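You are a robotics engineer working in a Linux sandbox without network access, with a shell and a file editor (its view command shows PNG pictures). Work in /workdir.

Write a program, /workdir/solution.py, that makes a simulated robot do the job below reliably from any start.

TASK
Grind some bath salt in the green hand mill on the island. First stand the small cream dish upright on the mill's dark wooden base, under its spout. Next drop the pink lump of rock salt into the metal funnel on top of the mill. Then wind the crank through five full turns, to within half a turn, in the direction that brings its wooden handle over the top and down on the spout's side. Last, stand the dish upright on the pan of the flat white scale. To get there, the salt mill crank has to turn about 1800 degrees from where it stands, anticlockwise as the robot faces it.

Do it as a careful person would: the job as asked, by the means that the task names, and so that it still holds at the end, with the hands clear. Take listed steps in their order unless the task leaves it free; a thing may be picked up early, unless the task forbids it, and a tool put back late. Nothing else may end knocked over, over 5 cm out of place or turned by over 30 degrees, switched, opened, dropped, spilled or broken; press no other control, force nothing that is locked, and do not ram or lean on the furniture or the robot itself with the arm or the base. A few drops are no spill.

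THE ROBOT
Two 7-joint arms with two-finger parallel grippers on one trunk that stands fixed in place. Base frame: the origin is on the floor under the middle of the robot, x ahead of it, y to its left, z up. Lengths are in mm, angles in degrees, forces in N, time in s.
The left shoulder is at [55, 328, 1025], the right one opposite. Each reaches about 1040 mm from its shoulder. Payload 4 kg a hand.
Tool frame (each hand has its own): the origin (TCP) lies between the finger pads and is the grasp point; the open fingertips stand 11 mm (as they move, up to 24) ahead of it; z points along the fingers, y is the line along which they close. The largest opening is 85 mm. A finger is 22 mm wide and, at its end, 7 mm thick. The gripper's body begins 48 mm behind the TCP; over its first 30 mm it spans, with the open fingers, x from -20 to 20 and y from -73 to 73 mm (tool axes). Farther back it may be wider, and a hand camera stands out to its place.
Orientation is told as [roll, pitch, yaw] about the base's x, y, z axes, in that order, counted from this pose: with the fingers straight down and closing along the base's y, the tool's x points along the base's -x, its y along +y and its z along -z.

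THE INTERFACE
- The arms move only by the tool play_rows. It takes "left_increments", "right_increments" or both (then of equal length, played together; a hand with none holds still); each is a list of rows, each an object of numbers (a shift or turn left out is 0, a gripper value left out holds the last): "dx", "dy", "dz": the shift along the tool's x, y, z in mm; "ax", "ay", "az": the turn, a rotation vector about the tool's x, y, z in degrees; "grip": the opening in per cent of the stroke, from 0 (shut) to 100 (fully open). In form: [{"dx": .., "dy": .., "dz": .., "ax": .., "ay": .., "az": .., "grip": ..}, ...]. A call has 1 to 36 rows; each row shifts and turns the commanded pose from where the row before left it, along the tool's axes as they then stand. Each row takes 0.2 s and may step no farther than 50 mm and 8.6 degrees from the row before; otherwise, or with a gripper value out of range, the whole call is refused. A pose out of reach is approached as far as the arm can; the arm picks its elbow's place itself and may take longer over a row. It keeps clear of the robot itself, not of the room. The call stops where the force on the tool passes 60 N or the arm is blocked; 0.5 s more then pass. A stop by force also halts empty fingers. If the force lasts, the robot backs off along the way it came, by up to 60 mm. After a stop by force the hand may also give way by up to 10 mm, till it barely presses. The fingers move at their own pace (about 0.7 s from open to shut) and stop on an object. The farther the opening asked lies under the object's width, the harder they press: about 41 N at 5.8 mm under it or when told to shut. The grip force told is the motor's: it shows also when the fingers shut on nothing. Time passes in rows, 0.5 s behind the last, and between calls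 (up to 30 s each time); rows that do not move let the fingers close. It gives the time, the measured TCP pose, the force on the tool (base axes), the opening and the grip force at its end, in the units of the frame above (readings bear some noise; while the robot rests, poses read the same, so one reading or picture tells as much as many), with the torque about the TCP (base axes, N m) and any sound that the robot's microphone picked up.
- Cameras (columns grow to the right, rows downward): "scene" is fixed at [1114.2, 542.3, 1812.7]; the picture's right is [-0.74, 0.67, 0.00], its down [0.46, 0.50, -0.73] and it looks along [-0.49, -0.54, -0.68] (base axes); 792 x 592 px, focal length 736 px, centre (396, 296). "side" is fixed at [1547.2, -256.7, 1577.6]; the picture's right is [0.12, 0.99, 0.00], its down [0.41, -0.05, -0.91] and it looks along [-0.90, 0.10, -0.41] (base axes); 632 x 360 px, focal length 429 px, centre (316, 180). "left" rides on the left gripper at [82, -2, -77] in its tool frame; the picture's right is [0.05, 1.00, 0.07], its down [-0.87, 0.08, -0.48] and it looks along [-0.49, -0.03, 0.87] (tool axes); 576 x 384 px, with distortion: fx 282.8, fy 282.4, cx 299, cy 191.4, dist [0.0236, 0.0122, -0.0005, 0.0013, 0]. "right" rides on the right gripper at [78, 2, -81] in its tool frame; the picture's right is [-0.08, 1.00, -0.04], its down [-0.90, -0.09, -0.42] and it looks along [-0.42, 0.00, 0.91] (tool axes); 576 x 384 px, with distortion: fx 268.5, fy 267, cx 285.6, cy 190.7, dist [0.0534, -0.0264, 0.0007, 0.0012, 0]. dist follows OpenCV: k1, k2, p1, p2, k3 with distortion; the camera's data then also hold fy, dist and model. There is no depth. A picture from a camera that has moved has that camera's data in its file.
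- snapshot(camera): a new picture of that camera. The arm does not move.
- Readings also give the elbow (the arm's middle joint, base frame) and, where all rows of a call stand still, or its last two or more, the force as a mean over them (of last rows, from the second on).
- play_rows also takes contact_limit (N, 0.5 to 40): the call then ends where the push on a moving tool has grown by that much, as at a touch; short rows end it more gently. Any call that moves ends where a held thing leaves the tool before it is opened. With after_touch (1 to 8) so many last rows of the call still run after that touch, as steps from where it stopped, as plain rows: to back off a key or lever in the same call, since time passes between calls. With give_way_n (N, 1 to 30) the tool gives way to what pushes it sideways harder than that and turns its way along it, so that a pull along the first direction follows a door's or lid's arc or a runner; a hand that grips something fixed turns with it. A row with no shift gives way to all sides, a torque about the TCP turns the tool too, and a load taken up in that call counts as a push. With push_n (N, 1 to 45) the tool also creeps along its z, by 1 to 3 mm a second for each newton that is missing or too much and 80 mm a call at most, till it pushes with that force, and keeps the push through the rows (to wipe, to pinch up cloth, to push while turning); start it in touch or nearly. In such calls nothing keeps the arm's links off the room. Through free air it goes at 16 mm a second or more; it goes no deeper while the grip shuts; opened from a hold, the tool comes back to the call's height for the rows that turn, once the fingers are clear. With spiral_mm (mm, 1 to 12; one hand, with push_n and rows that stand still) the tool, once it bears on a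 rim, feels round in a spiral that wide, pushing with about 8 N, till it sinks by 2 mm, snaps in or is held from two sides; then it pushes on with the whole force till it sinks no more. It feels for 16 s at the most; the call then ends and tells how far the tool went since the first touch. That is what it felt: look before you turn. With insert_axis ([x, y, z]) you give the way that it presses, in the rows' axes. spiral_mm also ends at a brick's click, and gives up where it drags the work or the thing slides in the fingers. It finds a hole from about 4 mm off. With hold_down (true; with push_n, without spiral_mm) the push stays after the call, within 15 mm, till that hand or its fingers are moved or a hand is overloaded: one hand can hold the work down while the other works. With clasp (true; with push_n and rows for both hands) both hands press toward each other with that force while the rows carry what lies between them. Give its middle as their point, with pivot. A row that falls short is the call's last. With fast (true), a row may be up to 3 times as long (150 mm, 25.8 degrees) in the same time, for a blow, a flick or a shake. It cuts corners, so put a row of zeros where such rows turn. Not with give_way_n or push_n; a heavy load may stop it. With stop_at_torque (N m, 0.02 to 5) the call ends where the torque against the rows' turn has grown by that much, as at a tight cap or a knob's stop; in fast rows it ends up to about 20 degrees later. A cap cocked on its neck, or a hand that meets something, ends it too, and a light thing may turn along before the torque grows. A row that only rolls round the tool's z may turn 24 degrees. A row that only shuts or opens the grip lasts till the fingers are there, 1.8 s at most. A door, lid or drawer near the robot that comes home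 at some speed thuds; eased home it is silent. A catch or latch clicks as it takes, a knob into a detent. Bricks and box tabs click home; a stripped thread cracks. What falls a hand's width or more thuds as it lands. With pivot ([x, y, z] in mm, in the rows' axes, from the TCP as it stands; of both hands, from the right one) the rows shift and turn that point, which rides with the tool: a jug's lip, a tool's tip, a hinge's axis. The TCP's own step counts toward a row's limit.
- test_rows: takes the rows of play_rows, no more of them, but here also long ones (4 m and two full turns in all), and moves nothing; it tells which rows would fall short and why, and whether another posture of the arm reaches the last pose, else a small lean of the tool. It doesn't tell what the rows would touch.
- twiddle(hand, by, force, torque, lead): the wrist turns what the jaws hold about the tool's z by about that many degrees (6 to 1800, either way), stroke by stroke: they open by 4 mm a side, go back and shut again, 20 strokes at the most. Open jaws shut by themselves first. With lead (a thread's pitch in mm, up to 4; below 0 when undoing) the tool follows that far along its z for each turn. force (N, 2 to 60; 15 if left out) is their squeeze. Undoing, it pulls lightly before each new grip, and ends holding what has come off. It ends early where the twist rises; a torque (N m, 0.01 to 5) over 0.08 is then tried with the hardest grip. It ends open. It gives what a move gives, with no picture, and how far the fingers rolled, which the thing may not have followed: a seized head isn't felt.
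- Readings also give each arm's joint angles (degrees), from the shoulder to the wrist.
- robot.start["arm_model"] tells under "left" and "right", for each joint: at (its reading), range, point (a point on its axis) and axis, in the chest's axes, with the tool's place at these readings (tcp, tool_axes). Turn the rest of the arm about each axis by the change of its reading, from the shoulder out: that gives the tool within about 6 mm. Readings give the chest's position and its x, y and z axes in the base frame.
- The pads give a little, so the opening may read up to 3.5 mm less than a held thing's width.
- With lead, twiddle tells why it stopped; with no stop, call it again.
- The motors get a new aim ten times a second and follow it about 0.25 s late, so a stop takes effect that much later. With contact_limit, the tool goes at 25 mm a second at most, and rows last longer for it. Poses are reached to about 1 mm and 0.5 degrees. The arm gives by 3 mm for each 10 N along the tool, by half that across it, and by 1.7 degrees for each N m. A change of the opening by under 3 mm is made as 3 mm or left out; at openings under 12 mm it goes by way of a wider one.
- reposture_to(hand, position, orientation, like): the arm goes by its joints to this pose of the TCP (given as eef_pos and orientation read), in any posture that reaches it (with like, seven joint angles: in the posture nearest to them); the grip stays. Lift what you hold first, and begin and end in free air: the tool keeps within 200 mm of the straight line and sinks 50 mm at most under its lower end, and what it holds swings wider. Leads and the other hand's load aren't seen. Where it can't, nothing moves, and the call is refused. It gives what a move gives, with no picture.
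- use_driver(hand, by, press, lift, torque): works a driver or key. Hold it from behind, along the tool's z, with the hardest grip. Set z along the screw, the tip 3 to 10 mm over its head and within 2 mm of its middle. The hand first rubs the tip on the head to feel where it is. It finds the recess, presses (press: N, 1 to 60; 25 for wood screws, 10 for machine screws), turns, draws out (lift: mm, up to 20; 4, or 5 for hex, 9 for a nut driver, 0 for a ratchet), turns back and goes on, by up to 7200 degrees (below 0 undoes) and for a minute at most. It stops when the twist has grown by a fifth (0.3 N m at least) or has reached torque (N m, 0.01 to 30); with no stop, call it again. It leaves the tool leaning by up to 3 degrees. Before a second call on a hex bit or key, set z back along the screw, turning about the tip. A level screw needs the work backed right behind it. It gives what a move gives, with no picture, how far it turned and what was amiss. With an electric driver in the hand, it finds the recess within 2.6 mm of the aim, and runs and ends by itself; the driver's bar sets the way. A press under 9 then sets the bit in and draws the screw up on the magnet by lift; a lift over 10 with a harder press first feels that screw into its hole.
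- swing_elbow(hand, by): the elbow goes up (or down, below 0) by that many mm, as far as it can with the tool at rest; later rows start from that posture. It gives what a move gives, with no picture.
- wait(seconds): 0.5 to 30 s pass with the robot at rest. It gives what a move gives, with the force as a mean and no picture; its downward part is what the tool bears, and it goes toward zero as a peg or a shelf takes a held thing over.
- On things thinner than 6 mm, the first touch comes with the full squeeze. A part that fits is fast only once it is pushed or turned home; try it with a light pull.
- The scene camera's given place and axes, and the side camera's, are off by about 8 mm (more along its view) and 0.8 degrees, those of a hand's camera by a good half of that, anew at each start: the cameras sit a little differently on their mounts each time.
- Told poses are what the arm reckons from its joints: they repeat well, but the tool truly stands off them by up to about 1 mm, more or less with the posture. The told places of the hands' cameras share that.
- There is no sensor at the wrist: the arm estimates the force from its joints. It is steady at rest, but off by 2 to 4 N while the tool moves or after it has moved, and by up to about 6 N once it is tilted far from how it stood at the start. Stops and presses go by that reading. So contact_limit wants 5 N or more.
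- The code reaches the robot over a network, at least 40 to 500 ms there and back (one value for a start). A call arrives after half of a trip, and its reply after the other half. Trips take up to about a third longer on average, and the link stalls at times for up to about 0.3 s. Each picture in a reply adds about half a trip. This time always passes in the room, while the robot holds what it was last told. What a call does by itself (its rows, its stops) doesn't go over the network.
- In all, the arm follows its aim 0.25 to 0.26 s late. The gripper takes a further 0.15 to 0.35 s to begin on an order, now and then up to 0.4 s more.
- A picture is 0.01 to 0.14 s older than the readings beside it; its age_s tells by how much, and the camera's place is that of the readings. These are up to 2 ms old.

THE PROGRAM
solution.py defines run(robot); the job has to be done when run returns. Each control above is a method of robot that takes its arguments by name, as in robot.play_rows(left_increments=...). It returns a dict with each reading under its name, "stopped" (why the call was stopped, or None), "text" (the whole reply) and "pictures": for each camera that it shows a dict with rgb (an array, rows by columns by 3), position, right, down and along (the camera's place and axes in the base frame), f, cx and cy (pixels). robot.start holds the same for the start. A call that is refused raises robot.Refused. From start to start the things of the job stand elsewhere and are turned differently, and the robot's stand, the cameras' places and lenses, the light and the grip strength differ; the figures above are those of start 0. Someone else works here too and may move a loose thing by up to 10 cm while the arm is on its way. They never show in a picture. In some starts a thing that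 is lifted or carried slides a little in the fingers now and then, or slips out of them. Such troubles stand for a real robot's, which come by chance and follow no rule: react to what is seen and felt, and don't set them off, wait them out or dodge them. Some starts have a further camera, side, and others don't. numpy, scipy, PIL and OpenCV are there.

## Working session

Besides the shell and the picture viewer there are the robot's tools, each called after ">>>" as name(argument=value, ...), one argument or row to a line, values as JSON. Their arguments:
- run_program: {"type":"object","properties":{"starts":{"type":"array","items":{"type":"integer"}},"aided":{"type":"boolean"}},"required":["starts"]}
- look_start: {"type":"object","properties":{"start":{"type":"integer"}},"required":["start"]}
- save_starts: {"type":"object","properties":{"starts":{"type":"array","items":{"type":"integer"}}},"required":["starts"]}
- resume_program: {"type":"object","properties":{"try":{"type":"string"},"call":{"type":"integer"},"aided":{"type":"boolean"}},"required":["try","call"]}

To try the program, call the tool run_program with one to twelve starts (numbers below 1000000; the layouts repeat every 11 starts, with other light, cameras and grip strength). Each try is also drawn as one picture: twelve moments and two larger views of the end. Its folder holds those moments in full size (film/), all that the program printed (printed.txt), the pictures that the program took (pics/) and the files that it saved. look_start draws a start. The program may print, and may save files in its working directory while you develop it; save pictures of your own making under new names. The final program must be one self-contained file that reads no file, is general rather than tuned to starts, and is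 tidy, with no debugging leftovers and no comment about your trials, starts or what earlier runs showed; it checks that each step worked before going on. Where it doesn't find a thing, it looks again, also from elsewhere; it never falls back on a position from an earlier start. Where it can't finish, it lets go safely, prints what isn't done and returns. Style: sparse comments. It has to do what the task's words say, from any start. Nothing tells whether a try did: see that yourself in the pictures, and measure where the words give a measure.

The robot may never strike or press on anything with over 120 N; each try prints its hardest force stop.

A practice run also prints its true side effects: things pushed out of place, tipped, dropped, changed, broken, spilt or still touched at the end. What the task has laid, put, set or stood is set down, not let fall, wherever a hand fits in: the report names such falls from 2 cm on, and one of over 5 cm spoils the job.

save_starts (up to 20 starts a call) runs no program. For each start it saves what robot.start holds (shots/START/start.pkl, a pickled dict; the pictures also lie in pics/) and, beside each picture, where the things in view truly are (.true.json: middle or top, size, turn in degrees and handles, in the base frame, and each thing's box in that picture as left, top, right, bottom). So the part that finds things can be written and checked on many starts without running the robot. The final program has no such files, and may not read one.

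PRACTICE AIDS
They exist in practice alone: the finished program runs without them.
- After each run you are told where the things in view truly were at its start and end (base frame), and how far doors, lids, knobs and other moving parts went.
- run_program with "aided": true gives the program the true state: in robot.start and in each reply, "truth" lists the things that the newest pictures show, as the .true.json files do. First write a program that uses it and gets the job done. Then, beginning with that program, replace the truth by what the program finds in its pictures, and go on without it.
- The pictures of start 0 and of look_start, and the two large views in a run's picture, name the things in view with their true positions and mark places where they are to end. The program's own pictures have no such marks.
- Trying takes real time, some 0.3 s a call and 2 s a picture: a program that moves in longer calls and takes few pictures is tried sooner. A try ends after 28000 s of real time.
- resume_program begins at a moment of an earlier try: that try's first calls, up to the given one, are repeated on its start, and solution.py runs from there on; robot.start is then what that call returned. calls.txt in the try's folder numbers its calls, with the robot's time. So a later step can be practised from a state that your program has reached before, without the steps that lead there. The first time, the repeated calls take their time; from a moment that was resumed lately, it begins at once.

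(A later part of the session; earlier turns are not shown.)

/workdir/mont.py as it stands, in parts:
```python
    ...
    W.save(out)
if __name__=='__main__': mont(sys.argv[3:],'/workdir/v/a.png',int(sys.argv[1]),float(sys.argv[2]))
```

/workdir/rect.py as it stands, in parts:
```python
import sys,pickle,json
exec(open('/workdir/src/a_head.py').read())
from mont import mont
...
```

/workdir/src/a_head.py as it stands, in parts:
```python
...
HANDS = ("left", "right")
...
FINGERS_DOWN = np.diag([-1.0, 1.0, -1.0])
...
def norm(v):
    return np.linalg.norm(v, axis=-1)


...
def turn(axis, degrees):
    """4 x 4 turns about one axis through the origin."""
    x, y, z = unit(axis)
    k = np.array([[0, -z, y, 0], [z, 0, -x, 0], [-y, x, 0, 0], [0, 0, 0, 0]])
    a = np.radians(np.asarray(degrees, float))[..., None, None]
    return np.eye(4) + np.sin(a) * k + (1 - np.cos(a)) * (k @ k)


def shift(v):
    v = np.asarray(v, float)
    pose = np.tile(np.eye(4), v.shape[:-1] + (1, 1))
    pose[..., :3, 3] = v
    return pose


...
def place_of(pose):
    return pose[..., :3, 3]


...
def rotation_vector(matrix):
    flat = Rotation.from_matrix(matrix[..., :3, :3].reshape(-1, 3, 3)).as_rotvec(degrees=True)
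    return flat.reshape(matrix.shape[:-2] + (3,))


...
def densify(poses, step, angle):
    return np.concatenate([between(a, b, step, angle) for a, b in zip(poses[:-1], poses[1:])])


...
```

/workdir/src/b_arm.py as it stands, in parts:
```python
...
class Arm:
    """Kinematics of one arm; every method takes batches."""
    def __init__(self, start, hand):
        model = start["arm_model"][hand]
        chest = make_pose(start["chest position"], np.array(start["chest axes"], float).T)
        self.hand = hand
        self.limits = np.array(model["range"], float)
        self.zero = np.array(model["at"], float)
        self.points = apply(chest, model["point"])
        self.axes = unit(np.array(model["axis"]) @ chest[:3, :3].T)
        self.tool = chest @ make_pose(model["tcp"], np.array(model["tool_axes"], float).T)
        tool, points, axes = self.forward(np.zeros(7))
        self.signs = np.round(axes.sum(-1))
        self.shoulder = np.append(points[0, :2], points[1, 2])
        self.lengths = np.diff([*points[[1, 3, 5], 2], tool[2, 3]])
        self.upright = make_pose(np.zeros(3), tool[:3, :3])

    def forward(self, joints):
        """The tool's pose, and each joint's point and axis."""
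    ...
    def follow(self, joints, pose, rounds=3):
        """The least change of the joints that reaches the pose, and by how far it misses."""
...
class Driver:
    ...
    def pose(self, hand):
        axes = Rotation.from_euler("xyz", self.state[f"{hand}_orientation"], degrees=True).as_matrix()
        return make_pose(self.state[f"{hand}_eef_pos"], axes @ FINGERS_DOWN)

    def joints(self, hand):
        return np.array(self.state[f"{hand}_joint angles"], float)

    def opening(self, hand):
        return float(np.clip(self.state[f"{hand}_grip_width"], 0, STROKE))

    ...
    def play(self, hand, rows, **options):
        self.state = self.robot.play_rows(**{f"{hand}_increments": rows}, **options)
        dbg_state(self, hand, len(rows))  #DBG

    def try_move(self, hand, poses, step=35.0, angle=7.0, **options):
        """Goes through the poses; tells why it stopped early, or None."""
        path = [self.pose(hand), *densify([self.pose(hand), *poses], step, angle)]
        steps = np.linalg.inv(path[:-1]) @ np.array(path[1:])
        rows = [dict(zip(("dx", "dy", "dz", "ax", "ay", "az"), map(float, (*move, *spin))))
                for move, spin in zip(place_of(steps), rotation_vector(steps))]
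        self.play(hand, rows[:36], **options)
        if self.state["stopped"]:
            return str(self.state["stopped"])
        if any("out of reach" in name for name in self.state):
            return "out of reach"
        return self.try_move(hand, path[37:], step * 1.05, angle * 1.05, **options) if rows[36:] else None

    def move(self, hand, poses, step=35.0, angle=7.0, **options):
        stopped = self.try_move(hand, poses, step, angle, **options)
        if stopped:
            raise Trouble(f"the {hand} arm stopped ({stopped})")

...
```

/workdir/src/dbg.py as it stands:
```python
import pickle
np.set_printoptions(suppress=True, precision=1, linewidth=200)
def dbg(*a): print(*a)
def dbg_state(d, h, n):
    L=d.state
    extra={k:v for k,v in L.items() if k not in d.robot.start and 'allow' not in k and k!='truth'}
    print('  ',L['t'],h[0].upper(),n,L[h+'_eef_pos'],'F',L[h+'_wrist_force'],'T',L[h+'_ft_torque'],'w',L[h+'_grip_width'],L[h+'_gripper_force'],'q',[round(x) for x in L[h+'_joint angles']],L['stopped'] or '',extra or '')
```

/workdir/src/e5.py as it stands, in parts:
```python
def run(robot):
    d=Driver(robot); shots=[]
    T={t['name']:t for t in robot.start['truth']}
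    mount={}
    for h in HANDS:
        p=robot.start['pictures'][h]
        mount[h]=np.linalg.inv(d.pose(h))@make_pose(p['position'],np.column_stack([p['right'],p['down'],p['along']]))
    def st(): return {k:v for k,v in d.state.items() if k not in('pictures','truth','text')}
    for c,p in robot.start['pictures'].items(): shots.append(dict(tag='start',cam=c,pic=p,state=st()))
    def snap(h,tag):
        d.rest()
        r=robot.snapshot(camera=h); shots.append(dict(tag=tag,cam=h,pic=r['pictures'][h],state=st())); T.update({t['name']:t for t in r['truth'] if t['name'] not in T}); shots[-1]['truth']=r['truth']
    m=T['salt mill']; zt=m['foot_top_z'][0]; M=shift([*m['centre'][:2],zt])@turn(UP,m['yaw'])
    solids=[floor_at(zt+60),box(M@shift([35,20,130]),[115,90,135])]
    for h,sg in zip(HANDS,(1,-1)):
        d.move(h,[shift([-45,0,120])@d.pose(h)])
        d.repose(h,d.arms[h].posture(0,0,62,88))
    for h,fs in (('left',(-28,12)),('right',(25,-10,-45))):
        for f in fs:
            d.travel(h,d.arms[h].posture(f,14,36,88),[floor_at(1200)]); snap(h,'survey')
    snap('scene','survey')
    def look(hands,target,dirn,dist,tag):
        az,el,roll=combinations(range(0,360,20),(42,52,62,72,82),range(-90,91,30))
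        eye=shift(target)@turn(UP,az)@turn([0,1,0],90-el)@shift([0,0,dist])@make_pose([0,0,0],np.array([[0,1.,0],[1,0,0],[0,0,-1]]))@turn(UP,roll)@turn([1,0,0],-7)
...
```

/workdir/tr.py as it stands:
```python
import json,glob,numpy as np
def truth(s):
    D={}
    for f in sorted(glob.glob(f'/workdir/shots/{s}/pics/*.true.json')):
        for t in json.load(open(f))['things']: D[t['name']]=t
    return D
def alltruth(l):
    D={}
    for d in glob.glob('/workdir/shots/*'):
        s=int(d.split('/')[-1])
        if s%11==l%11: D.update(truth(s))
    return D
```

>>> run_program(
  starts=[22,23,24,25,26,27,28,29,30,31,32],
  aided=true,
)

```text
start 22: the program crashed; ended at 20 s after 4 calls; force stops 0; side effects: none; picture: runs/006_start22/film.png
truly, at the start (base frame, mm): salt dish middle [604.0, -116.0, 917.0], turned 88.0 degrees; stand under the mill's chute top [638.0, 258.0, 912.0], turned -167.0 degrees; rock salt lump middle [744.0, -172.0, 906.0], turned 101.0 degrees; salt mill middle [648.0, 216.0, 1024.0], turned -167.0 degrees; salt mill crank middle [560.0, 155.0, 1123.0], turned to 0.0 degrees (shut 0.0, open 360.0); herb scale pan top [814.0, -489.0, 914.0], turned -85.0 degrees; granite pestle middle [640.0, -327.0, 914.0], turned 93.0 degrees
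truly, at the end (base frame, mm): salt dish middle [604.0, -116.0, 917.0], turned 88.0 degrees; stand under the mill's chute top [638.0, 258.0, 912.0], turned -167.0 degrees; rock salt lump middle [744.0, -172.0, 906.0], turned 101.0 degrees; salt mill middle [648.0, 216.0, 1024.0], turned -167.0 degrees; salt mill crank middle [560.0, 155.0, 1123.0], turned to 0.0 degrees (shut 0.0, open 360.0); herb scale pan top [814.0, -489.0, 914.0], turned -85.0 degrees; granite pestle middle [640.0, -327.0, 914.0], turned 93.0 degrees
truly, parts that move: salt mill crank turns from 0 (shut) to 360 (open) degrees: 0 at the start, 0 to 0 on the way, 0 at the end
   1.4 L 4 [329.0, 335.3, 1249.1] F [1.3, -0.8, -1.7] T [0.11, 0.24, -0.02] w 85.2 0.1 q [-98, -15, -66, 71, -15, 114, -154]  
   10.1 L repose [492.0, 328.6, 1324.6] F [-0.6, 0.2, 0.0] T [0.06, -0.1, -0.21] w 85.2 0.1 q [-20, 1, -20, 62, 0, 88, 0]  
   11.6 R 4 [329.0, -335.8, 1249.6] F [0.3, 0.6, -1.2] T [-0.08, -0.03, -0.05] w 85.2 0.1 q [87, 18, 124, 74, -17, 116, -149]  
   19.9 R repose [491.6, -329.2, 1325.1] F [-0.4, 1.6, -1.9] T [-0.25, -0.37, -0.14] w 85.2 0.1 q [23, -1, 23, 63, 0, 88, 0]  
Traceback (most recent call last):
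  File "solution.py", line 390, in run
    d.travel(h,d.arms[h].posture(f,14,36,88),[floor_at(1200)]); snap(h,'survey')
    ~~~~~~~~^^^^^^^^^^^^^^^^^^^^^^^^^^^^^^^^^^^^^^^^^^^^^^^^^^
  File "solution.py", line 354, in travel
    raise Trouble(f"no clear way for the {hand} arm")
<run_path>.Trouble: no clear way for the left arm

start 23: the program crashed; ended at 19 s after 4 calls; force stops 0; side effects: none; picture: runs/006_start23/film.png
truly, at the start (base frame, mm): salt dish middle [522.0, 144.0, 923.0], turned -163.0 degrees; stand under the mill's chute top [697.0, 527.0, 918.0], turned -101.0 degrees; rock salt lump middle [528.0, 238.0, 912.0], turned 41.0 degrees; salt mill middle [739.0, 519.0, 1031.0], turned -101.0 degrees; salt mill crank middle [759.0, 414.0, 1130.0], turned to 0.0 degrees (shut 0.0, open 360.0); herb scale pan top [737.0, -226.0, 920.0], turned -84.0 degrees; open tea sachet middle [603.0, -450.0, 908.0]; herb scale tare button middle [639.0, -291.0, 921.0], slid to -0.0 (shut 0.0, open 2.0); open bath salt sachet middle [611.0, -530.0, 908.0]; granite pestle middle [560.0, -67.0, 920.0], turned 94.0 degrees; herb scale middle [719.0, -228.0, 911.0], turned -84.0 degrees; open foot soak sachet middle [619.0, -609.0, 908.0]; resin tear middle [733.0, 240.0, 915.0], turned 122.0 degrees; resin tear middle [736.0, 193.0, 915.0], turned 117.0 degrees
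truly, at the end (base frame, mm): salt dish middle [522.0, 144.0, 923.0], turned -163.0 degrees; stand under the mill's chute top [697.0, 527.0, 918.0], turned -101.0 degrees; rock salt lump middle [528.0, 238.0, 912.0], turned 41.0 degrees; salt mill middle [739.0, 519.0, 1031.0], turned -101.0 degrees; salt mill crank middle [759.0, 414.0, 1130.0], turned to 0.0 degrees (shut 0.0, open 360.0); herb scale pan top [737.0, -226.0, 920.0], turned -84.0 degrees; herb scale tare button middle [639.0, -291.0, 921.0], slid to -0.0 (shut 0.0, open 2.0); open tea sachet middle [603.0, -450.0, 908.0]
truly, parts that move: salt mill crank turns from 0 (shut) to 360 (open) degrees: 0 at the start, 0 to 0 on the way, 0 at the end; herb scale tare button slides from 0 (shut) to 2 (open) mm: -0 at the start, -0 to -0 on the way, -0 at the end
   1.4 L 4 [328.5, 335.7, 1249.8] F [0.5, -0.7, -0.5] T [0.07, 0.15, -0.13] w 85.2 0.1 q [-101, -17, -65, 71, -17, 115, -151]  
   9.7 L repose [492.5, 328.4, 1324.9] F [-0.1, 1.4, 0.2] T [-0.23, 0.18, -0.07] w 85.2 0.1 q [-18, 0, -18, 62, 0, 88, 0]  
   11.3 R 4 [328.3, -335.1, 1249.9] F [-0.3, -0.4, -0.1] T [0.12, -0.01, -0.01] w 85.2 0.1 q [100, -24, 59, 73, 23, 118, 147]  
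   19.4 R repose [492.2, -328.7, 1325.1] F [-1.9, 1.9, 1.0] T [-0.28, -0.29, -0.23] w 85.2 0.1 q [15, -1, 14, 63, 0, 88, 0]  
Traceback (most recent call last):
  File "solution.py", line 390, in run
    d.travel(h,d.arms[h].posture(f,14,36,88),[floor_at(1200)]); snap(h,'survey')
    ~~~~~~~~^^^^^^^^^^^^^^^^^^^^^^^^^^^^^^^^^^^^^^^^^^^^^^^^^^
  File "solution.py", line 354, in travel
    raise Trouble(f"no clear way for the {hand} arm")
<run_path>.Trouble: no clear way for the left arm

start 24: the program crashed; ended at 19 s after 4 calls; force stops 0; side effects: none; picture: runs/006_start24/film.png
truly, at the start (base frame, mm): salt dish middle [543.0, -305.0, 912.0], turned 116.0 degrees; stand under the mill's chute top [687.0, -93.0, 907.0], turned -145.0 degrees; rock salt lump middle [463.0, -487.0, 901.0], turned -137.0 degrees; salt mill middle [711.0, -128.0, 1020.0], turned -145.0 degrees; salt mill crank middle [653.0, -217.0, 1119.0], turned to 0.0 degrees (shut 0.0, open 360.0); herb scale pan top [231.0, -739.0, 909.0], turned -139.0 degrees; granite pestle middle [258.0, -503.0, 909.0], turned 39.0 degrees; resin tear middle [569.0, -449.0, 904.0], turned 95.0 degrees; resin tear middle [550.0, -493.0, 904.0], turned 90.0 degrees; resin tear middle [530.0, -536.0, 904.0], turned 121.0 degrees; lump tray middle [572.0, -503.0, 900.0], turned -115.0 degrees; granite mortar middle [404.0, -618.0, 927.0], turned 41.0 degrees
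truly, at the end (base frame, mm): salt dish middle [543.0, -305.0, 912.0], turned 116.0 degrees; stand under the mill's chute top [687.0, -93.0, 907.0], turned -145.0 degrees; rock salt lump middle [463.0, -487.0, 901.0], turned -137.0 degrees; salt mill middle [711.0, -128.0, 1020.0], turned -145.0 degrees; salt mill crank middle [653.0, -217.0, 1119.0], turned to 0.0 degrees (shut 0.0, open 360.0); herb scale pan top [231.0, -739.0, 909.0], turned -139.0 degrees; resin tear middle [569.0, -449.0, 904.0], turned 95.0 degrees
truly, parts that move: salt mill crank turns from 0 (shut) to 360 (open) degrees: 0 at the start, 0 to 0 on the way, 0 at the end
   1.4 L 4 [328.2, 335.7, 1249.5] F [-0.5, 1.4, -0.2] T [-0.21, -0.01, 0.0] w 85.1 0.0 q [100, -24, 59, 74, 23, 117, 147]  
   9.6 L repose [491.9, 329.0, 1326.1] F [-0.1, 1.9, -0.3] T [-0.25, -0.04, -0.07] w 85.1 0.0 q [14, 0, 14, 62, 0, 88, 0]  
   10.9 R 4 [328.7, -335.5, 1249.6] F [1.0, -0.7, -0.2] T [0.07, 0.08, -0.01] w 85.1 0.1 q [-72, 24, -115, 71, 25, 117, 147]  
   19.1 R repose [492.3, -328.5, 1325.0] F [0.7, -1.1, 0.6] T [0.14, 0.14, -0.03] w 85.1 0.0 q [-15, 0, -15, 62, 0, 88, 0]  
Traceback (most recent call last):
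  File "solution.py", line 390, in run
    d.travel(h,d.arms[h].posture(f,14,36,88),[floor_at(1200)]); snap(h,'survey')
    ~~~~~~~~^^^^^^^^^^^^^^^^^^^^^^^^^^^^^^^^^^^^^^^^^^^^^^^^^^
  File "solution.py", line 354, in travel
    raise Trouble(f"no clear way for the {hand} arm")
<run_path>.Trouble: no clear way for the left arm

start 25: the program crashed; ended at 21 s after 4 calls; force stops 0; side effects: none; picture: runs/006_start25/film.png
truly, at the start (base frame, mm): salt dish middle [542.0, -506.0, 911.0], turned 153.0 degrees; stand under the mill's chute top [722.0, -319.0, 907.0], turned 148.0 degrees; rock salt lump middle [452.0, -553.0, 901.0], turned -1.0 degrees; salt mill middle [699.0, -356.0, 1019.0], turned 148.0 degrees; salt mill crank middle [594.0, -336.0, 1118.0], turned to 0.0 degrees (shut 0.0, open 360.0); herb scale pan top [316.0, -969.0, 909.0], turned -129.0 degrees; resin tear middle [554.0, -653.0, 904.0], turned 53.0 degrees
truly, at the end (base frame, mm): salt dish middle [542.0, -506.0, 911.0], turned 153.0 degrees; stand under the mill's chute top [722.0, -319.0, 907.0], turned 148.0 degrees; rock salt lump middle [452.0, -553.0, 901.0], turned -1.0 degrees; salt mill middle [699.0, -356.0, 1019.0], turned 148.0 degrees; salt mill crank middle [594.0, -336.0, 1118.0], turned to 0.0 degrees (shut 0.0, open 360.0); herb scale pan top [316.0, -969.0, 909.0], turned -129.0 degrees
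truly, parts that move: salt mill crank turns from 0 (shut) to 360 (open) degrees: 0 at the start, 0 to 0 on the way, 0 at the end
   1.6 L 4 [329.1, 336.5, 1250.1] F [0.1, -0.6, -0.5] T [0.21, -0.03, 0.19] w 85.3 0.0 q [-100, -16, -66, 71, -17, 115, -152]  
   10.4 L repose [492.2, 328.9, 1324.9] F [2.4, 1.9, -0.4] T [-0.1, 0.22, 0.2] w 85.3 0.1 q [-22, 0, -23, 62, 0, 88, 0]  
   12.2 R 4 [328.6, -336.8, 1249.6] F [-1.0, 0.2, -0.3] T [-0.24, -0.05, -0.12] w 85.3 0.0 q [100, -24, 59, 73, 23, 118, 147]  
   20.7 R repose [491.8, -328.7, 1325.5] F [-0.7, 1.4, -1.0] T [-0.26, -0.13, -0.09] w 85.3 0.1 q [18, -1, 17, 63, 0, 88, 0]  
Traceback (most recent call last):
  File "solution.py", line 390, in run
    d.travel(h,d.arms[h].posture(f,14,36,88),[floor_at(1200)]); snap(h,'survey')
    ~~~~~~~~^^^^^^^^^^^^^^^^^^^^^^^^^^^^^^^^^^^^^^^^^^^^^^^^^^
  File "solution.py", line 354, in travel
    raise Trouble(f"no clear way for the {hand} arm")
<run_path>.Trouble: no clear way for the left arm

start 26: the program crashed; ended at 20 s after 4 calls; force stops 0; side effects: none; picture: runs/006_start26/film.png
truly, at the start (base frame, mm): salt dish middle [565.0, 166.0, 920.0], turned 81.0 degrees; stand under the mill's chute top [632.0, 383.0, 916.0], turned -66.0 degrees; rock salt lump middle [593.0, 57.0, 910.0], turned 111.0 degrees; salt mill middle [671.0, 401.0, 1028.0], turned -66.0 degrees; salt mill crank middle [748.0, 327.0, 1127.0], turned to 0.0 degrees (shut 0.0, open 360.0); herb scale pan top [724.0, -311.0, 918.0], turned -92.0 degrees; herb scale tare button middle [618.0, -363.0, 919.0], slid to -0.0 (shut 0.0, open 2.0); open tea sachet middle [563.0, -516.0, 905.0]; granite pestle middle [570.0, -130.0, 917.0], turned 86.0 degrees; open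 bath salt sachet middle [560.0, -596.0, 905.0]; herb scale middle [706.0, -311.0, 909.0], turned -92.0 degrees; open foot soak sachet middle [557.0, -676.0, 905.0]
truly, at the end (base frame, mm): salt dish middle [565.0, 166.0, 920.0], turned 81.0 degrees; stand under the mill's chute top [632.0, 383.0, 916.0], turned -66.0 degrees; rock salt lump middle [593.0, 57.0, 910.0], turned 111.0 degrees; salt mill middle [671.0, 401.0, 1028.0], turned -66.0 degrees; salt mill crank middle [748.0, 327.0, 1127.0], turned to 0.0 degrees (shut 0.0, open 360.0); herb scale pan top [724.0, -311.0, 918.0], turned -92.0 degrees; herb scale tare button middle [618.0, -363.0, 919.0], slid to -0.0 (shut 0.0, open 2.0)
truly, parts that move: salt mill crank turns from 0 (shut) to 360 (open) degrees: 0 at the start, 0 to 0 on the way, 0 at the end; herb scale tare button slides from 0 (shut) to 2 (open) mm: -0 at the start, -0 to -0 on the way, -0 at the end
   1.5 L 4 [329.1, 335.6, 1249.5] F [0.4, -0.6, -0.1] T [0.04, 0.06, 0.12] w 85.2 0.0 q [-98, -14, -67, 71, -15, 114, -155]  
   10.2 L repose [491.9, 328.3, 1325.0] F [0.6, 0.2, -0.7] T [-0.33, -0.12, 0.23] w 85.2 0.1 q [-21, 0, -22, 62, 0, 88, 0]  
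   11.8 R 4 [328.8, -334.4, 1249.8] F [-0.9, -1.0, -1.8] T [0.05, -0.08, -0.01] w 85.2 0.0 q [101, -24, 58, 73, 23, 117, 147]  
   20.1 R repose [492.1, -329.4, 1325.0] F [0.1, 1.0, -1.3] T [-0.35, -0.06, -0.15] w 85.2 0.0 q [19, 0, 19, 62, 0, 88, 0]  
Traceback (most recent call last):
  File "solution.py", line 390, in run
    d.travel(h,d.arms[h].posture(f,14,36,88),[floor_at(1200)]); snap(h,'survey')
    ~~~~~~~~^^^^^^^^^^^^^^^^^^^^^^^^^^^^^^^^^^^^^^^^^^^^^^^^^^
  File "solution.py", line 354, in travel
    raise Trouble(f"no clear way for the {hand} arm")
<run_path>.Trouble: no clear way for the left arm

start 27: the program crashed; ended at 21 s after 4 calls; force stops 0; side effects: none; picture: runs/006_start27/film.png
truly, at the start (base frame, mm): salt dish middle [541.0, -201.0, 921.0], turned -157.0 degrees; stand under the mill's chute top [715.0, -138.0, 916.0], turned -113.0 degrees; rock salt lump middle [627.0, -333.0, 910.0], turned 163.0 degrees; salt mill middle [755.0, -155.0, 1028.0], turned -113.0 degrees; salt mill crank middle [753.0, -262.0, 1127.0], turned to 0.0 degrees (shut 0.0, open 360.0); herb scale pan top [258.0, -710.0, 918.0], turned -135.0 degrees; resin tear middle [551.0, -439.0, 913.0], turned 63.0 degrees; resin tear middle [598.0, -433.0, 913.0], turned 32.0 degrees; lump tray middle [601.0, -458.0, 909.0], turned -173.0 degrees; resin tear middle [645.0, -426.0, 913.0], turned 37.0 degrees; granite mortar middle [424.0, -578.0, 936.0], turned 45.0 degrees; granite pestle middle [272.0, -472.0, 918.0], turned 43.0 degrees; sachets drawer middle [624.0, -247.0, 739.0], slid to 0.0 (shut 0.0, open 274.0); hot plate cord middle [717.0, -667.0, 925.0]
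truly, at the end (base frame, mm): salt dish middle [541.0, -201.0, 921.0], turned -157.0 degrees; stand under the mill's chute top [715.0, -138.0, 916.0], turned -113.0 degrees; rock salt lump middle [627.0, -333.0, 910.0], turned 163.0 degrees; salt mill middle [755.0, -155.0, 1028.0], turned -113.0 degrees; salt mill crank middle [753.0, -262.0, 1127.0], turned to 0.0 degrees (shut 0.0, open 360.0); herb scale pan top [258.0, -710.0, 918.0], turned -135.0 degrees; resin tear middle [551.0, -439.0, 913.0], turned 63.0 degrees; resin tear middle [598.0, -433.0, 913.0], turned 32.0 degrees
truly, parts that move: salt mill crank turns from 0 (shut) to 360 (open) degrees: 0 at the start, 0 to 0 on the way, 0 at the end; sachets drawer slides from 0 (shut) to 274 (open) mm: 0 at the start, 0 to 0 on the way, 0 at the end
   1.5 L 4 [329.0, 335.1, 1249.8] F [0.8, 1.0, -0.3] T [-0.06, -0.02, -0.07] w 85.1 0.0 q [-98, -14, -67, 71, -15, 114, -155]  
   10.4 L repose [492.0, 328.9, 1325.4] F [1.0, 0.7, -0.9] T [-0.02, -0.06, -0.11] w 85.1 0.1 q [-23, 1, -23, 62, 0, 88, 0]  
   12.2 R 4 [453.8, -335.2, 1249.6] F [0.6, -0.2, -1.0] T [-0.05, 0.16, -0.17] w 85.1 0.1 q [37, 20, 67, 53, -21, 117, -161]  
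   21.3 R repose [492.1, -328.1, 1325.4] F [0.1, -0.2, 0.1] T [0.1, 0.1, -0.05] w 85.1 0.0 q [15, 0, 15, 62, 0, 88, 0]  
Traceback (most recent call last):
  File "solution.py", line 390, in run
    d.travel(h,d.arms[h].posture(f,14,36,88),[floor_at(1200)]); snap(h,'survey')
    ~~~~~~~~^^^^^^^^^^^^^^^^^^^^^^^^^^^^^^^^^^^^^^^^^^^^^^^^^^
  File "solution.py", line 354, in travel
    raise Trouble(f"no clear way for the {hand} arm")
<run_path>.Trouble: no clear way for the left arm

start 28: the program crashed; ended at 19 s after 4 calls; force stops 0; side effects: none; picture: runs/006_start28/film.png
truly, at the start (base frame, mm): salt dish middle [824.0, -6.0, 914.0], turned -180.0 degrees; stand under the mill's chute top [746.0, 271.0, 909.0], turned -167.0 degrees; rock salt lump middle [765.0, -174.0, 903.0], turned 180.0 degrees; salt mill middle [756.0, 229.0, 1021.0], turned -167.0 degrees; salt mill crank middle [669.0, 167.0, 1120.0], turned to 0.0 degrees (shut 0.0, open 360.0); herb scale pan top [907.0, -514.0, 911.0], turned -89.0 degrees; granite pestle middle [745.0, -340.0, 911.0], turned 89.0 degrees
truly, at the end (base frame, mm): salt dish middle [824.0, -6.0, 914.0], turned -180.0 degrees; stand under the mill's chute top [746.0, 271.0, 909.0], turned -167.0 degrees; rock salt lump middle [765.0, -174.0, 903.0], turned 180.0 degrees; salt mill middle [756.0, 229.0, 1021.0], turned -167.0 degrees; salt mill crank middle [669.0, 167.0, 1120.0], turned to 0.0 degrees (shut 0.0, open 360.0); herb scale pan top [907.0, -514.0, 911.0], turned -89.0 degrees
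truly, parts that move: salt mill crank turns from 0 (shut) to 360 (open) degrees: 0 at the start, 0 to 0 on the way, 0 at the end
   1.4 L 4 [328.5, 335.3, 1248.6] F [3.1, 1.6, -0.1] T [-0.32, 0.35, 0.11] w 85.0 0.1 q [101, -24, 58, 74, 24, 118, 146]  
   9.7 L repose [492.4, 328.8, 1325.6] F [1.7, 0.2, 1.0] T [-0.1, 0.24, -0.17] w 85.0 0.1 q [12, 0, 12, 62, 0, 88, 0]  
   11.1 R 4 [328.5, -335.5, 1248.8] F [1.3, -0.3, -0.7] T [0.2, 0.05, -0.03] w 85.0 0.0 q [101, -24, 58, 74, 23, 117, 147]  
   19.3 R repose [492.7, -328.7, 1325.4] F [-1.9, 0.5, 0.9] T [0.0, -0.08, -0.1] w 85.0 0.0 q [17, 0, 17, 62, 0, 88, 0]  
Traceback (most recent call last):
  File "solution.py", line 390, in run
    d.travel(h,d.arms[h].posture(f,14,36,88),[floor_at(1200)]); snap(h,'survey')
    ~~~~~~~~^^^^^^^^^^^^^^^^^^^^^^^^^^^^^^^^^^^^^^^^^^^^^^^^^^
  File "solution.py", line 354, in travel
    raise Trouble(f"no clear way for the {hand} arm")
<run_path>.Trouble: no clear way for the left arm

start 29: the program crashed; ended at 20 s after 4 calls; force stops 0; side effects: none; picture: runs/006_start29/film.png
truly, at the start (base frame, mm): salt dish middle [542.0, -51.0, 912.0], turned 83.0 degrees; stand under the mill's chute top [561.0, 313.0, 908.0], turned -74.0 degrees; rock salt lump middle [672.0, 134.0, 902.0], turned -61.0 degrees; salt mill middle [602.0, 325.0, 1020.0], turned -74.0 degrees; salt mill crank middle [668.0, 241.0, 1119.0], turned to -0.0 degrees (shut 0.0, open 360.0); herb scale pan top [653.0, -410.0, 910.0], turned -97.0 degrees; granite pestle middle [515.0, -216.0, 910.0], turned 81.0 degrees; herb scale tare button middle [543.0, -452.0, 911.0], slid to -0.0 (shut 0.0, open 2.0); herb scale middle [635.0, -408.0, 901.0], turned -97.0 degrees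; open tea sachet middle [474.0, -600.0, 897.0]; granite mortar middle [700.0, -204.0, 928.0], turned 83.0 degrees; open bath salt sachet middle [464.0, -679.0, 897.0]
truly, at the end (base frame, mm): salt dish middle [542.0, -51.0, 912.0], turned 83.0 degrees; stand under the mill's chute top [561.0, 313.0, 908.0], turned -74.0 degrees; rock salt lump middle [672.0, 134.0, 902.0], turned -61.0 degrees; salt mill middle [602.0, 325.0, 1020.0], turned -74.0 degrees; salt mill crank middle [668.0, 241.0, 1119.0], turned to -0.0 degrees (shut 0.0, open 360.0); herb scale pan top [653.0, -410.0, 910.0], turned -97.0 degrees; granite pestle middle [515.0, -216.0, 910.0], turned 81.0 degrees; herb scale tare button middle [543.0, -452.0, 911.0], slid to -0.0 (shut 0.0, open 2.0)
truly, parts that move: salt mill crank turns from 0 (shut) to 360 (open) degrees: -0 at the start, -0 to -0 on the way, -0 at the end; herb scale tare button slides from 0 (shut) to 2 (open) mm: -0 at the start, -0 to -0 on the way, -0 at the end
   1.5 L 4 [329.0, 334.9, 1249.4] F [1.5, 0.1, -1.1] T [-0.16, 0.18, -0.23] w 85.2 0.1 q [-99, -15, -66, 71, -15, 114, -154]  
   10.2 L repose [492.6, 327.9, 1325.2] F [0.8, 0.7, 0.1] T [-0.45, 0.1, -0.26] w 85.2 0.1 q [-18, 0, -19, 62, 0, 88, 0]  
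   11.8 R 4 [328.9, -335.3, 1249.6] F [-1.2, 1.3, -0.8] T [-0.22, -0.12, -0.23] w 85.2 0.1 q [87, 18, 124, 74, -17, 116, -149]  
   20.3 R repose [492.2, -329.0, 1325.0] F [-2.1, -1.9, -1.5] T [0.26, -0.36, -0.01] w 85.2 0.1 q [25, 0, 25, 62, 0, 88, 0]  
Traceback (most recent call last):
  File "solution.py", line 390, in run
    d.travel(h,d.arms[h].posture(f,14,36,88),[floor_at(1200)]); snap(h,'survey')
    ~~~~~~~~^^^^^^^^^^^^^^^^^^^^^^^^^^^^^^^^^^^^^^^^^^^^^^^^^^
  File "solution.py", line 354, in travel
    raise Trouble(f"no clear way for the {hand} arm")
<run_path>.Trouble: no clear way for the left arm

start 30: the program crashed; ended at 20 s after 4 calls; force stops 0; side effects: none; picture: runs/006_start30/film.png
truly, at the start (base frame, mm): salt dish middle [523.0, -93.0, 917.0], turned -31.0 degrees; stand under the mill's chute top [580.0, 238.0, 912.0], turned -133.0 degrees; rock salt lump middle [508.0, 42.0, 906.0], turned 177.0 degrees; salt mill middle [612.0, 208.0, 1025.0], turned -133.0 degrees; salt mill crank middle [573.0, 109.0, 1124.0], turned to 0.0 degrees (shut 0.0, open 360.0); herb scale pan top [990.0, -316.0, 914.0], turned -45.0 degrees; shea butter block middle [706.0, 444.0, 911.0], turned -179.0 degrees; shea butter block middle [748.0, 401.0, 911.0], turned 163.0 degrees; granite pestle middle [753.0, -304.0, 914.0], turned 133.0 degrees
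truly, at the end (base frame, mm): salt dish middle [523.0, -93.0, 917.0], turned -31.0 degrees; stand under the mill's chute top [580.0, 238.0, 912.0], turned -133.0 degrees; rock salt lump middle [508.0, 42.0, 906.0], turned 177.0 degrees; salt mill middle [612.0, 208.0, 1025.0], turned -133.0 degrees; salt mill crank middle [573.0, 109.0, 1124.0], turned to 0.0 degrees (shut 0.0, open 360.0); herb scale pan top [990.0, -316.0, 914.0], turned -45.0 degrees
truly, parts that move: salt mill crank turns from 0 (shut) to 360 (open) degrees: 0 at the start, 0 to 0 on the way, 0 at the end
   1.4 L 4 [328.8, 335.2, 1249.4] F [-0.8, -0.1, -0.4] T [0.05, 0.03, -0.08] w 85.1 0.0 q [-96, -14, -67, 71, -14, 114, -156]  
   10.1 L repose [492.3, 328.8, 1325.0] F [-1.0, -0.6, 0.3] T [-0.18, 0.12, -0.22] w 85.1 0.0 q [-16, 0, -16, 62, 0, 88, 0]  
   11.5 R 4 [329.0, -335.4, 1248.2] F [0.4, -0.9, -0.7] T [0.1, 0.01, -0.09] w 85.1 0.0 q [87, 18, 124, 74, -17, 116, -149]  
   19.8 R repose [492.2, -328.5, 1325.3] F [1.4, -2.4, -0.7] T [0.43, 0.13, 0.2] w 85.1 0.0 q [24, 0, 24, 62, 0, 88, 0]  
Traceback (most recent call last):
  File "solution.py", line 390, in run
    d.travel(h,d.arms[h].posture(f,14,36,88),[floor_at(1200)]); snap(h,'survey')
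    ~~~~~~~~^^^^^^^^^^^^^^^^^^^^^^^^^^^^^^^^^^^^^^^^^^^^^^^^^^
  File "solution.py", line 354, in travel
    raise Trouble(f"no clear way for the {hand} arm")
<run_path>.Trouble: no clear way for the left arm

start 31: the program crashed; ended at 19 s after 4 calls; force stops 0; side effects: none; picture: runs/006_start31/film.png
truly, at the start (base frame, mm): salt dish middle [561.0, -20.0, 928.0], turned -90.0 degrees; stand under the mill's chute top [843.0, 5.0, 924.0], turned -173.0 degrees; rock salt lump middle [555.0, -315.0, 918.0], turned 130.0 degrees; salt mill middle [848.0, -37.0, 1036.0], turned -173.0 degrees; salt mill crank middle [754.0, -88.0, 1135.0], turned to 0.0 degrees (shut 0.0, open 360.0); herb scale pan top [732.0, -698.0, 926.0], turned -91.0 degrees; granite pestle middle [576.0, -519.0, 925.0], turned 87.0 degrees; resin tear middle [750.0, -276.0, 921.0], turned 168.0 degrees
truly, at the end (base frame, mm): salt dish middle [561.0, -20.0, 928.0], turned -90.0 degrees; stand under the mill's chute top [843.0, 5.0, 924.0], turned -173.0 degrees; rock salt lump middle [555.0, -315.0, 918.0], turned 130.0 degrees; salt mill middle [848.0, -37.0, 1036.0], turned -173.0 degrees; salt mill crank middle [754.0, -88.0, 1135.0], turned to 0.0 degrees (shut 0.0, open 360.0); herb scale pan top [732.0, -698.0, 926.0], turned -91.0 degrees
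truly, parts that move: salt mill crank turns from 0 (shut) to 360 (open) degrees: 0 at the start, 0 to 0 on the way, 0 at the end
   1.5 L 4 [329.0, 336.4, 1248.9] F [0.3, -2.0, 0.0] T [0.41, 0.18, -0.04] w 85.1 0.0 q [100, -24, 59, 74, 23, 117, 147]  
   9.7 L repose [491.6, 329.0, 1324.6] F [1.4, -1.2, -0.4] T [0.19, 0.24, 0.13] w 85.1 0.0 q [16, -1, 16, 63, 0, 88, 0]  
   11.2 R 4 [328.9, -335.4, 1249.4] F [2.5, 0.8, -2.2] T [-0.12, 0.2, -0.09] w 85.1 0.0 q [101, -24, 59, 74, 23, 117, 147]  
   19.4 R repose [492.2, -327.9, 1325.4] F [2.8, 0.8, -1.0] T [0.07, 0.26, -0.16] w 85.1 0.1 q [16, 0, 15, 62, 0, 88, 0]  
Traceback (most recent call last):
  File "solution.py", line 390, in run
    d.travel(h,d.arms[h].posture(f,14,36,88),[floor_at(1200)]); snap(h,'survey')
    ~~~~~~~~^^^^^^^^^^^^^^^^^^^^^^^^^^^^^^^^^^^^^^^^^^^^^^^^^^
  File "solution.py", line 354, in travel
    raise Trouble(f"no clear way for the {hand} arm")
<run_path>.Trouble: no clear way for the left arm

start 32: the program crashed; ended at 20 s after 4 calls; force stops 0; side effects: none; picture: runs/006_start32/film.png
truly, at the start (base frame, mm): salt dish middle [646.0, 292.0, 925.0], turned -96.0 degrees; stand under the mill's chute top [565.0, 458.0, 920.0], turned -87.0 degrees; rock salt lump middle [641.0, 197.0, 914.0], turned 62.0 degrees; salt mill middle [608.0, 460.0, 1033.0], turned -87.0 degrees; salt mill crank middle [652.0, 363.0, 1132.0], turned to 0.0 degrees (shut 0.0, open 360.0); herb scale pan top [726.0, -262.0, 922.0], turned -85.0 degrees; herb scale tare button middle [627.0, -325.0, 924.0], slid to -0.0 (shut 0.0, open 2.0); open tea sachet middle [588.0, -484.0, 910.0]; granite pestle middle [552.0, -99.0, 922.0], turned 93.0 degrees; open bath salt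 sachet middle [595.0, -563.0, 910.0]; herb scale middle [708.0, -263.0, 913.0], turned -85.0 degrees; open foot soak sachet middle [601.0, -643.0, 910.0]; resin tear middle [736.0, 193.0, 917.0], turned 105.0 degrees
truly, at the end (base frame, mm): salt dish middle [646.0, 292.0, 925.0], turned -96.0 degrees; stand under the mill's chute top [565.0, 458.0, 920.0], turned -87.0 degrees; rock salt lump middle [641.0, 197.0, 914.0], turned 62.0 degrees; salt mill middle [608.0, 460.0, 1033.0], turned -87.0 degrees; salt mill crank middle [652.0, 363.0, 1132.0], turned to 0.0 degrees (shut 0.0, open 360.0); herb scale pan top [726.0, -262.0, 922.0], turned -85.0 degrees; herb scale tare button middle [627.0, -325.0, 924.0], slid to -0.0 (shut 0.0, open 2.0)
truly, parts that move: salt mill crank turns from 0 (shut) to 360 (open) degrees: 0 at the start, 0 to 0 on the way, 0 at the end; herb scale tare button slides from 0 (shut) to 2 (open) mm: -0 at the start, -0 to -0 on the way, -0 at the end
   1.4 L 4 [328.0, 334.8, 1249.6] F [0.2, -2.4, -1.4] T [0.34, -0.1, -0.06] w 85.3 0.1 q [-101, -17, -65, 71, -17, 115, -151]  
   9.8 L repose [492.5, 328.2, 1325.0] F [1.0, -2.4, -1.5] T [0.23, -0.27, -0.15] w 85.3 0.0 q [-17, 0, -17, 62, 0, 88, 0]  
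   11.3 R 4 [328.0, -335.6, 1249.5] F [-1.2, 0.0, -1.1] T [0.04, -0.15, -0.22] w 85.3 0.1 q [100, -24, 59, 74, 23, 117, 147]  
   19.6 R repose [492.4, -329.3, 1324.8] F [-0.2, 1.3, -0.7] T [-0.26, -0.14, -0.2] w 85.3 0.1 q [16, 0, 15, 62, 0, 88, 0]  
Traceback (most recent call last):
  File "solution.py", line 390, in run
    d.travel(h,d.arms[h].posture(f,14,36,88),[floor_at(1200)]); snap(h,'survey')
    ~~~~~~~~^^^^^^^^^^^^^^^^^^^^^^^^^^^^^^^^^^^^^^^^^^^^^^^^^^
  File "solution.py", line 354, in travel
    raise Trouble(f"no clear way for the {hand} arm")
<run_path>.Trouble: no clear way for the left arm
```

```bash
cd /workdir && rm -rf runs/006_* && cat > mock.py <<'E'
"""kinematic mock of the robot (no physics); for planner tests"""
import pickle,copy
exec(open('/workdir/src/a_head.py').read()+open('/workdir/src/b_arm.py').read())
from tr import alltruth
class Mock:
    class Refused(Exception): pass
    def __init__(s,layout=0):
        s.start=pickle.load(open(f'/workdir/shots/{layout}/start.pkl','rb')); s.start['truth']=list(alltruth(layout).values())
        s.arm={h:Arm(s.start,h) for h in HANDS}; s.q={h:np.array(s.start[h+'_joint angles']) for h in HANDS}; s.w={h:85. for h in HANDS}; s.t=0; s.on_step=None; s.on_grip=None; s.calls=0; s.pics=0
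    def reply(s,**kw):
        s.calls+=1
        r={k:v for k,v in s.start.items() if k not in('pictures','arm_model')}; r['pictures']={}; r['t']=round(s.t,1)
        for h in HANDS:
            T=s.arm[h].forward(s.q[h])[0]
            r[h+'_eef_pos']=np.round(T[:3,3],1).tolist(); r[h+'_orientation']=np.round(Rotation.from_matrix(T[:3,:3]@FINGERS_DOWN).as_euler('xyz',degrees=True),1).tolist()
            r[h+'_joint angles']=np.round(s.q[h],1).tolist(); r[h+'_grip_width']=s.w[h]
        r.update(kw); return r
    def wait(s,seconds): s.t+=seconds; return s.reply()
    def snapshot(s,camera): s.pics+=1; return {'pictures':{camera:s.start['pictures'][camera]},'truth':s.start['truth']}
    def reposture_to(s,hand,position,orientation,like): s.q[hand]=np.array(like); s.t+=4; return s.reply()
    def step(s,h,T):
        arm=s.arm[h]; q,miss=arm.follow(s.q[h],T,4)
        for k in range(60):
            c=np.clip(q,arm.limits[:,0],arm.limits[:,1])
            if np.abs(c-q).max()<.3: break
            q,miss=arm.follow(c,T,1)
        if miss>3 or np.abs(c-q).max()>.6 or np.abs(q-s.q[h]).max()>60: return False
        s.q[h]=q
        if s.on_step: s.on_step(h)
        return True
    def play_rows(s,left_increments=None,right_increments=None,**kw):
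        h='left' if left_increments else 'right'; rows=left_increments or right_increments
        assert 1<=len(rows)<=36
        T=s.arm[h].forward(s.q[h])[0]; s.t+=.7; extra={}
        for r in rows:
            d=np.array([r.get(k,0) for k in('dx','dy','dz')],float); a=np.array([r.get(k,0) for k in('ax','ay','az')],float)
            assert norm(d)<=50 and norm(a)<=8.6,(d,a)
            T=T@shift(d)@turn(a,norm(a)); s.t+=.2
            if 'grip' in r:
                s.w[h]=r['grip']*.85
                if s.on_grip: s.on_grip(h)
            if not s.step(h,T): extra={h+' hand out of reach, approached':'x'}
        return s.reply(**extra)
if __name__=='__main__':
    import runpy,sys,os
    m=runpy.run_path('/workdir/solution.py'); os.chdir('/tmp')
    for l in map(int,sys.argv[1:]): print('LAYOUT',l); m['run'](Mock(l))
E
sed -i 's/\[floor_at(1200)\]/solids/; s/d.move(h,\[shift(\[-45,0,120\])@d.pose(h)\])/d.try_move(h,[shift([0,0,50])@d.pose(h),make_pose([330,335*sg,1240],FINGERS_DOWN)])/' src/e5.py
python3 - <<'E'
import re
s=open('/workdir/src/b_arm.py').read()
a=s.index('    def try_move'); b=s.index('    def move(')
s=s[:a]+'''    def try_move(self, hand, poses, step=35.0, angle=7.0, origin=None, **options):
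        """Goes through the poses; tells why it stopped early, or None."""
        origin = self.pose(hand) if origin is None else origin
        path = np.array([origin, *densify([origin, *poses], step, angle)])
        steps = np.linalg.inv(path[:-1]) @ path[1:]
        rows = [dict(zip(("dx", "dy", "dz", "ax", "ay", "az"), map(float, (*move, *spin))))
                for move, spin in zip(place_of(steps), rotation_vector(steps))]
        for first in range(0, len(rows), 36):
            self.play(hand, rows[first:first + 36], **options)
            if self.state["stopped"]:
                return str(self.state["stopped"])
            if any("out of reach" in name for name in self.state):
                return "out of reach"
        return None

'''+s[b:]
open('/workdir/src/b_arm.py','w').write(s)
E
cat src/a_head.py src/b_arm.py src/dbg.py src/e5.py > solution.py; time python3 mock.py 0 1 2 3 4 5 6 7 8 9 10 2>&1 | grep -v "^  \|^travel" | cut -c1-22 | tr '\n' ';'
```

```text
LAYOUT 0;mill left 5.2571932626;mill right 2.770349736;dish right 0.999999999;lump right 0.999999999;scale right 0.99999999;LAYOUT 1;mill left 10.511584213;mill left 6.2369343914;dish left 0.9999999999;lump right 0.999999999;scale right 0.99999999;LAYOUT 2;mill right 4.440995581;mill left 7.2955834473;dish right 0.999999999;lump right 0.999999999;scale right 0.99999999;LAYOUT 3;mill left 9.5516270764;mill right 3.447137948;dish right 0.999999999;lump right 0.999999999;scale right 0.99999999;LAYOUT 4;mill right 7.233366200;mill right 17.59138441;dish right 0.999999999;lump right 0.999999999;scale right 0.99999999;LAYOUT 5;mill right 6.529513584;mill right 4.646793429;dish right 0.999999999;lump right 0.999999999;scale right 0.99999999;LAYOUT 6;mill left 5.2571932626;mill right 2.770349736;dish right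 0.999999999;lump right 0.999999999;scale right 11.0000000;LAYOUT 7;mill right 4.065535083;mill right 3.110995021;dish left 0.9999999999;lump right 0.999999999;scale right 0.99999999;LAYOUT 8;mill left 8.7196427983;mill left 4.6467934290;dish left 0.9999999999;lump right 0.999999999;scale right 21.0;LAYOUT 9;mill left 10.618305480;mill left 2.7703497361;dish left 0.9999999999;lump right 0.999999999;scale right 0.99999999;LAYOUT 10;mill right 6.306585773;mill right 3.945685938;dish right 11.00000000;lump right 0.999999999;scale right 0.99999999;
real	0m29.188s
user	0m28.240s
sys	0m0.901s
```

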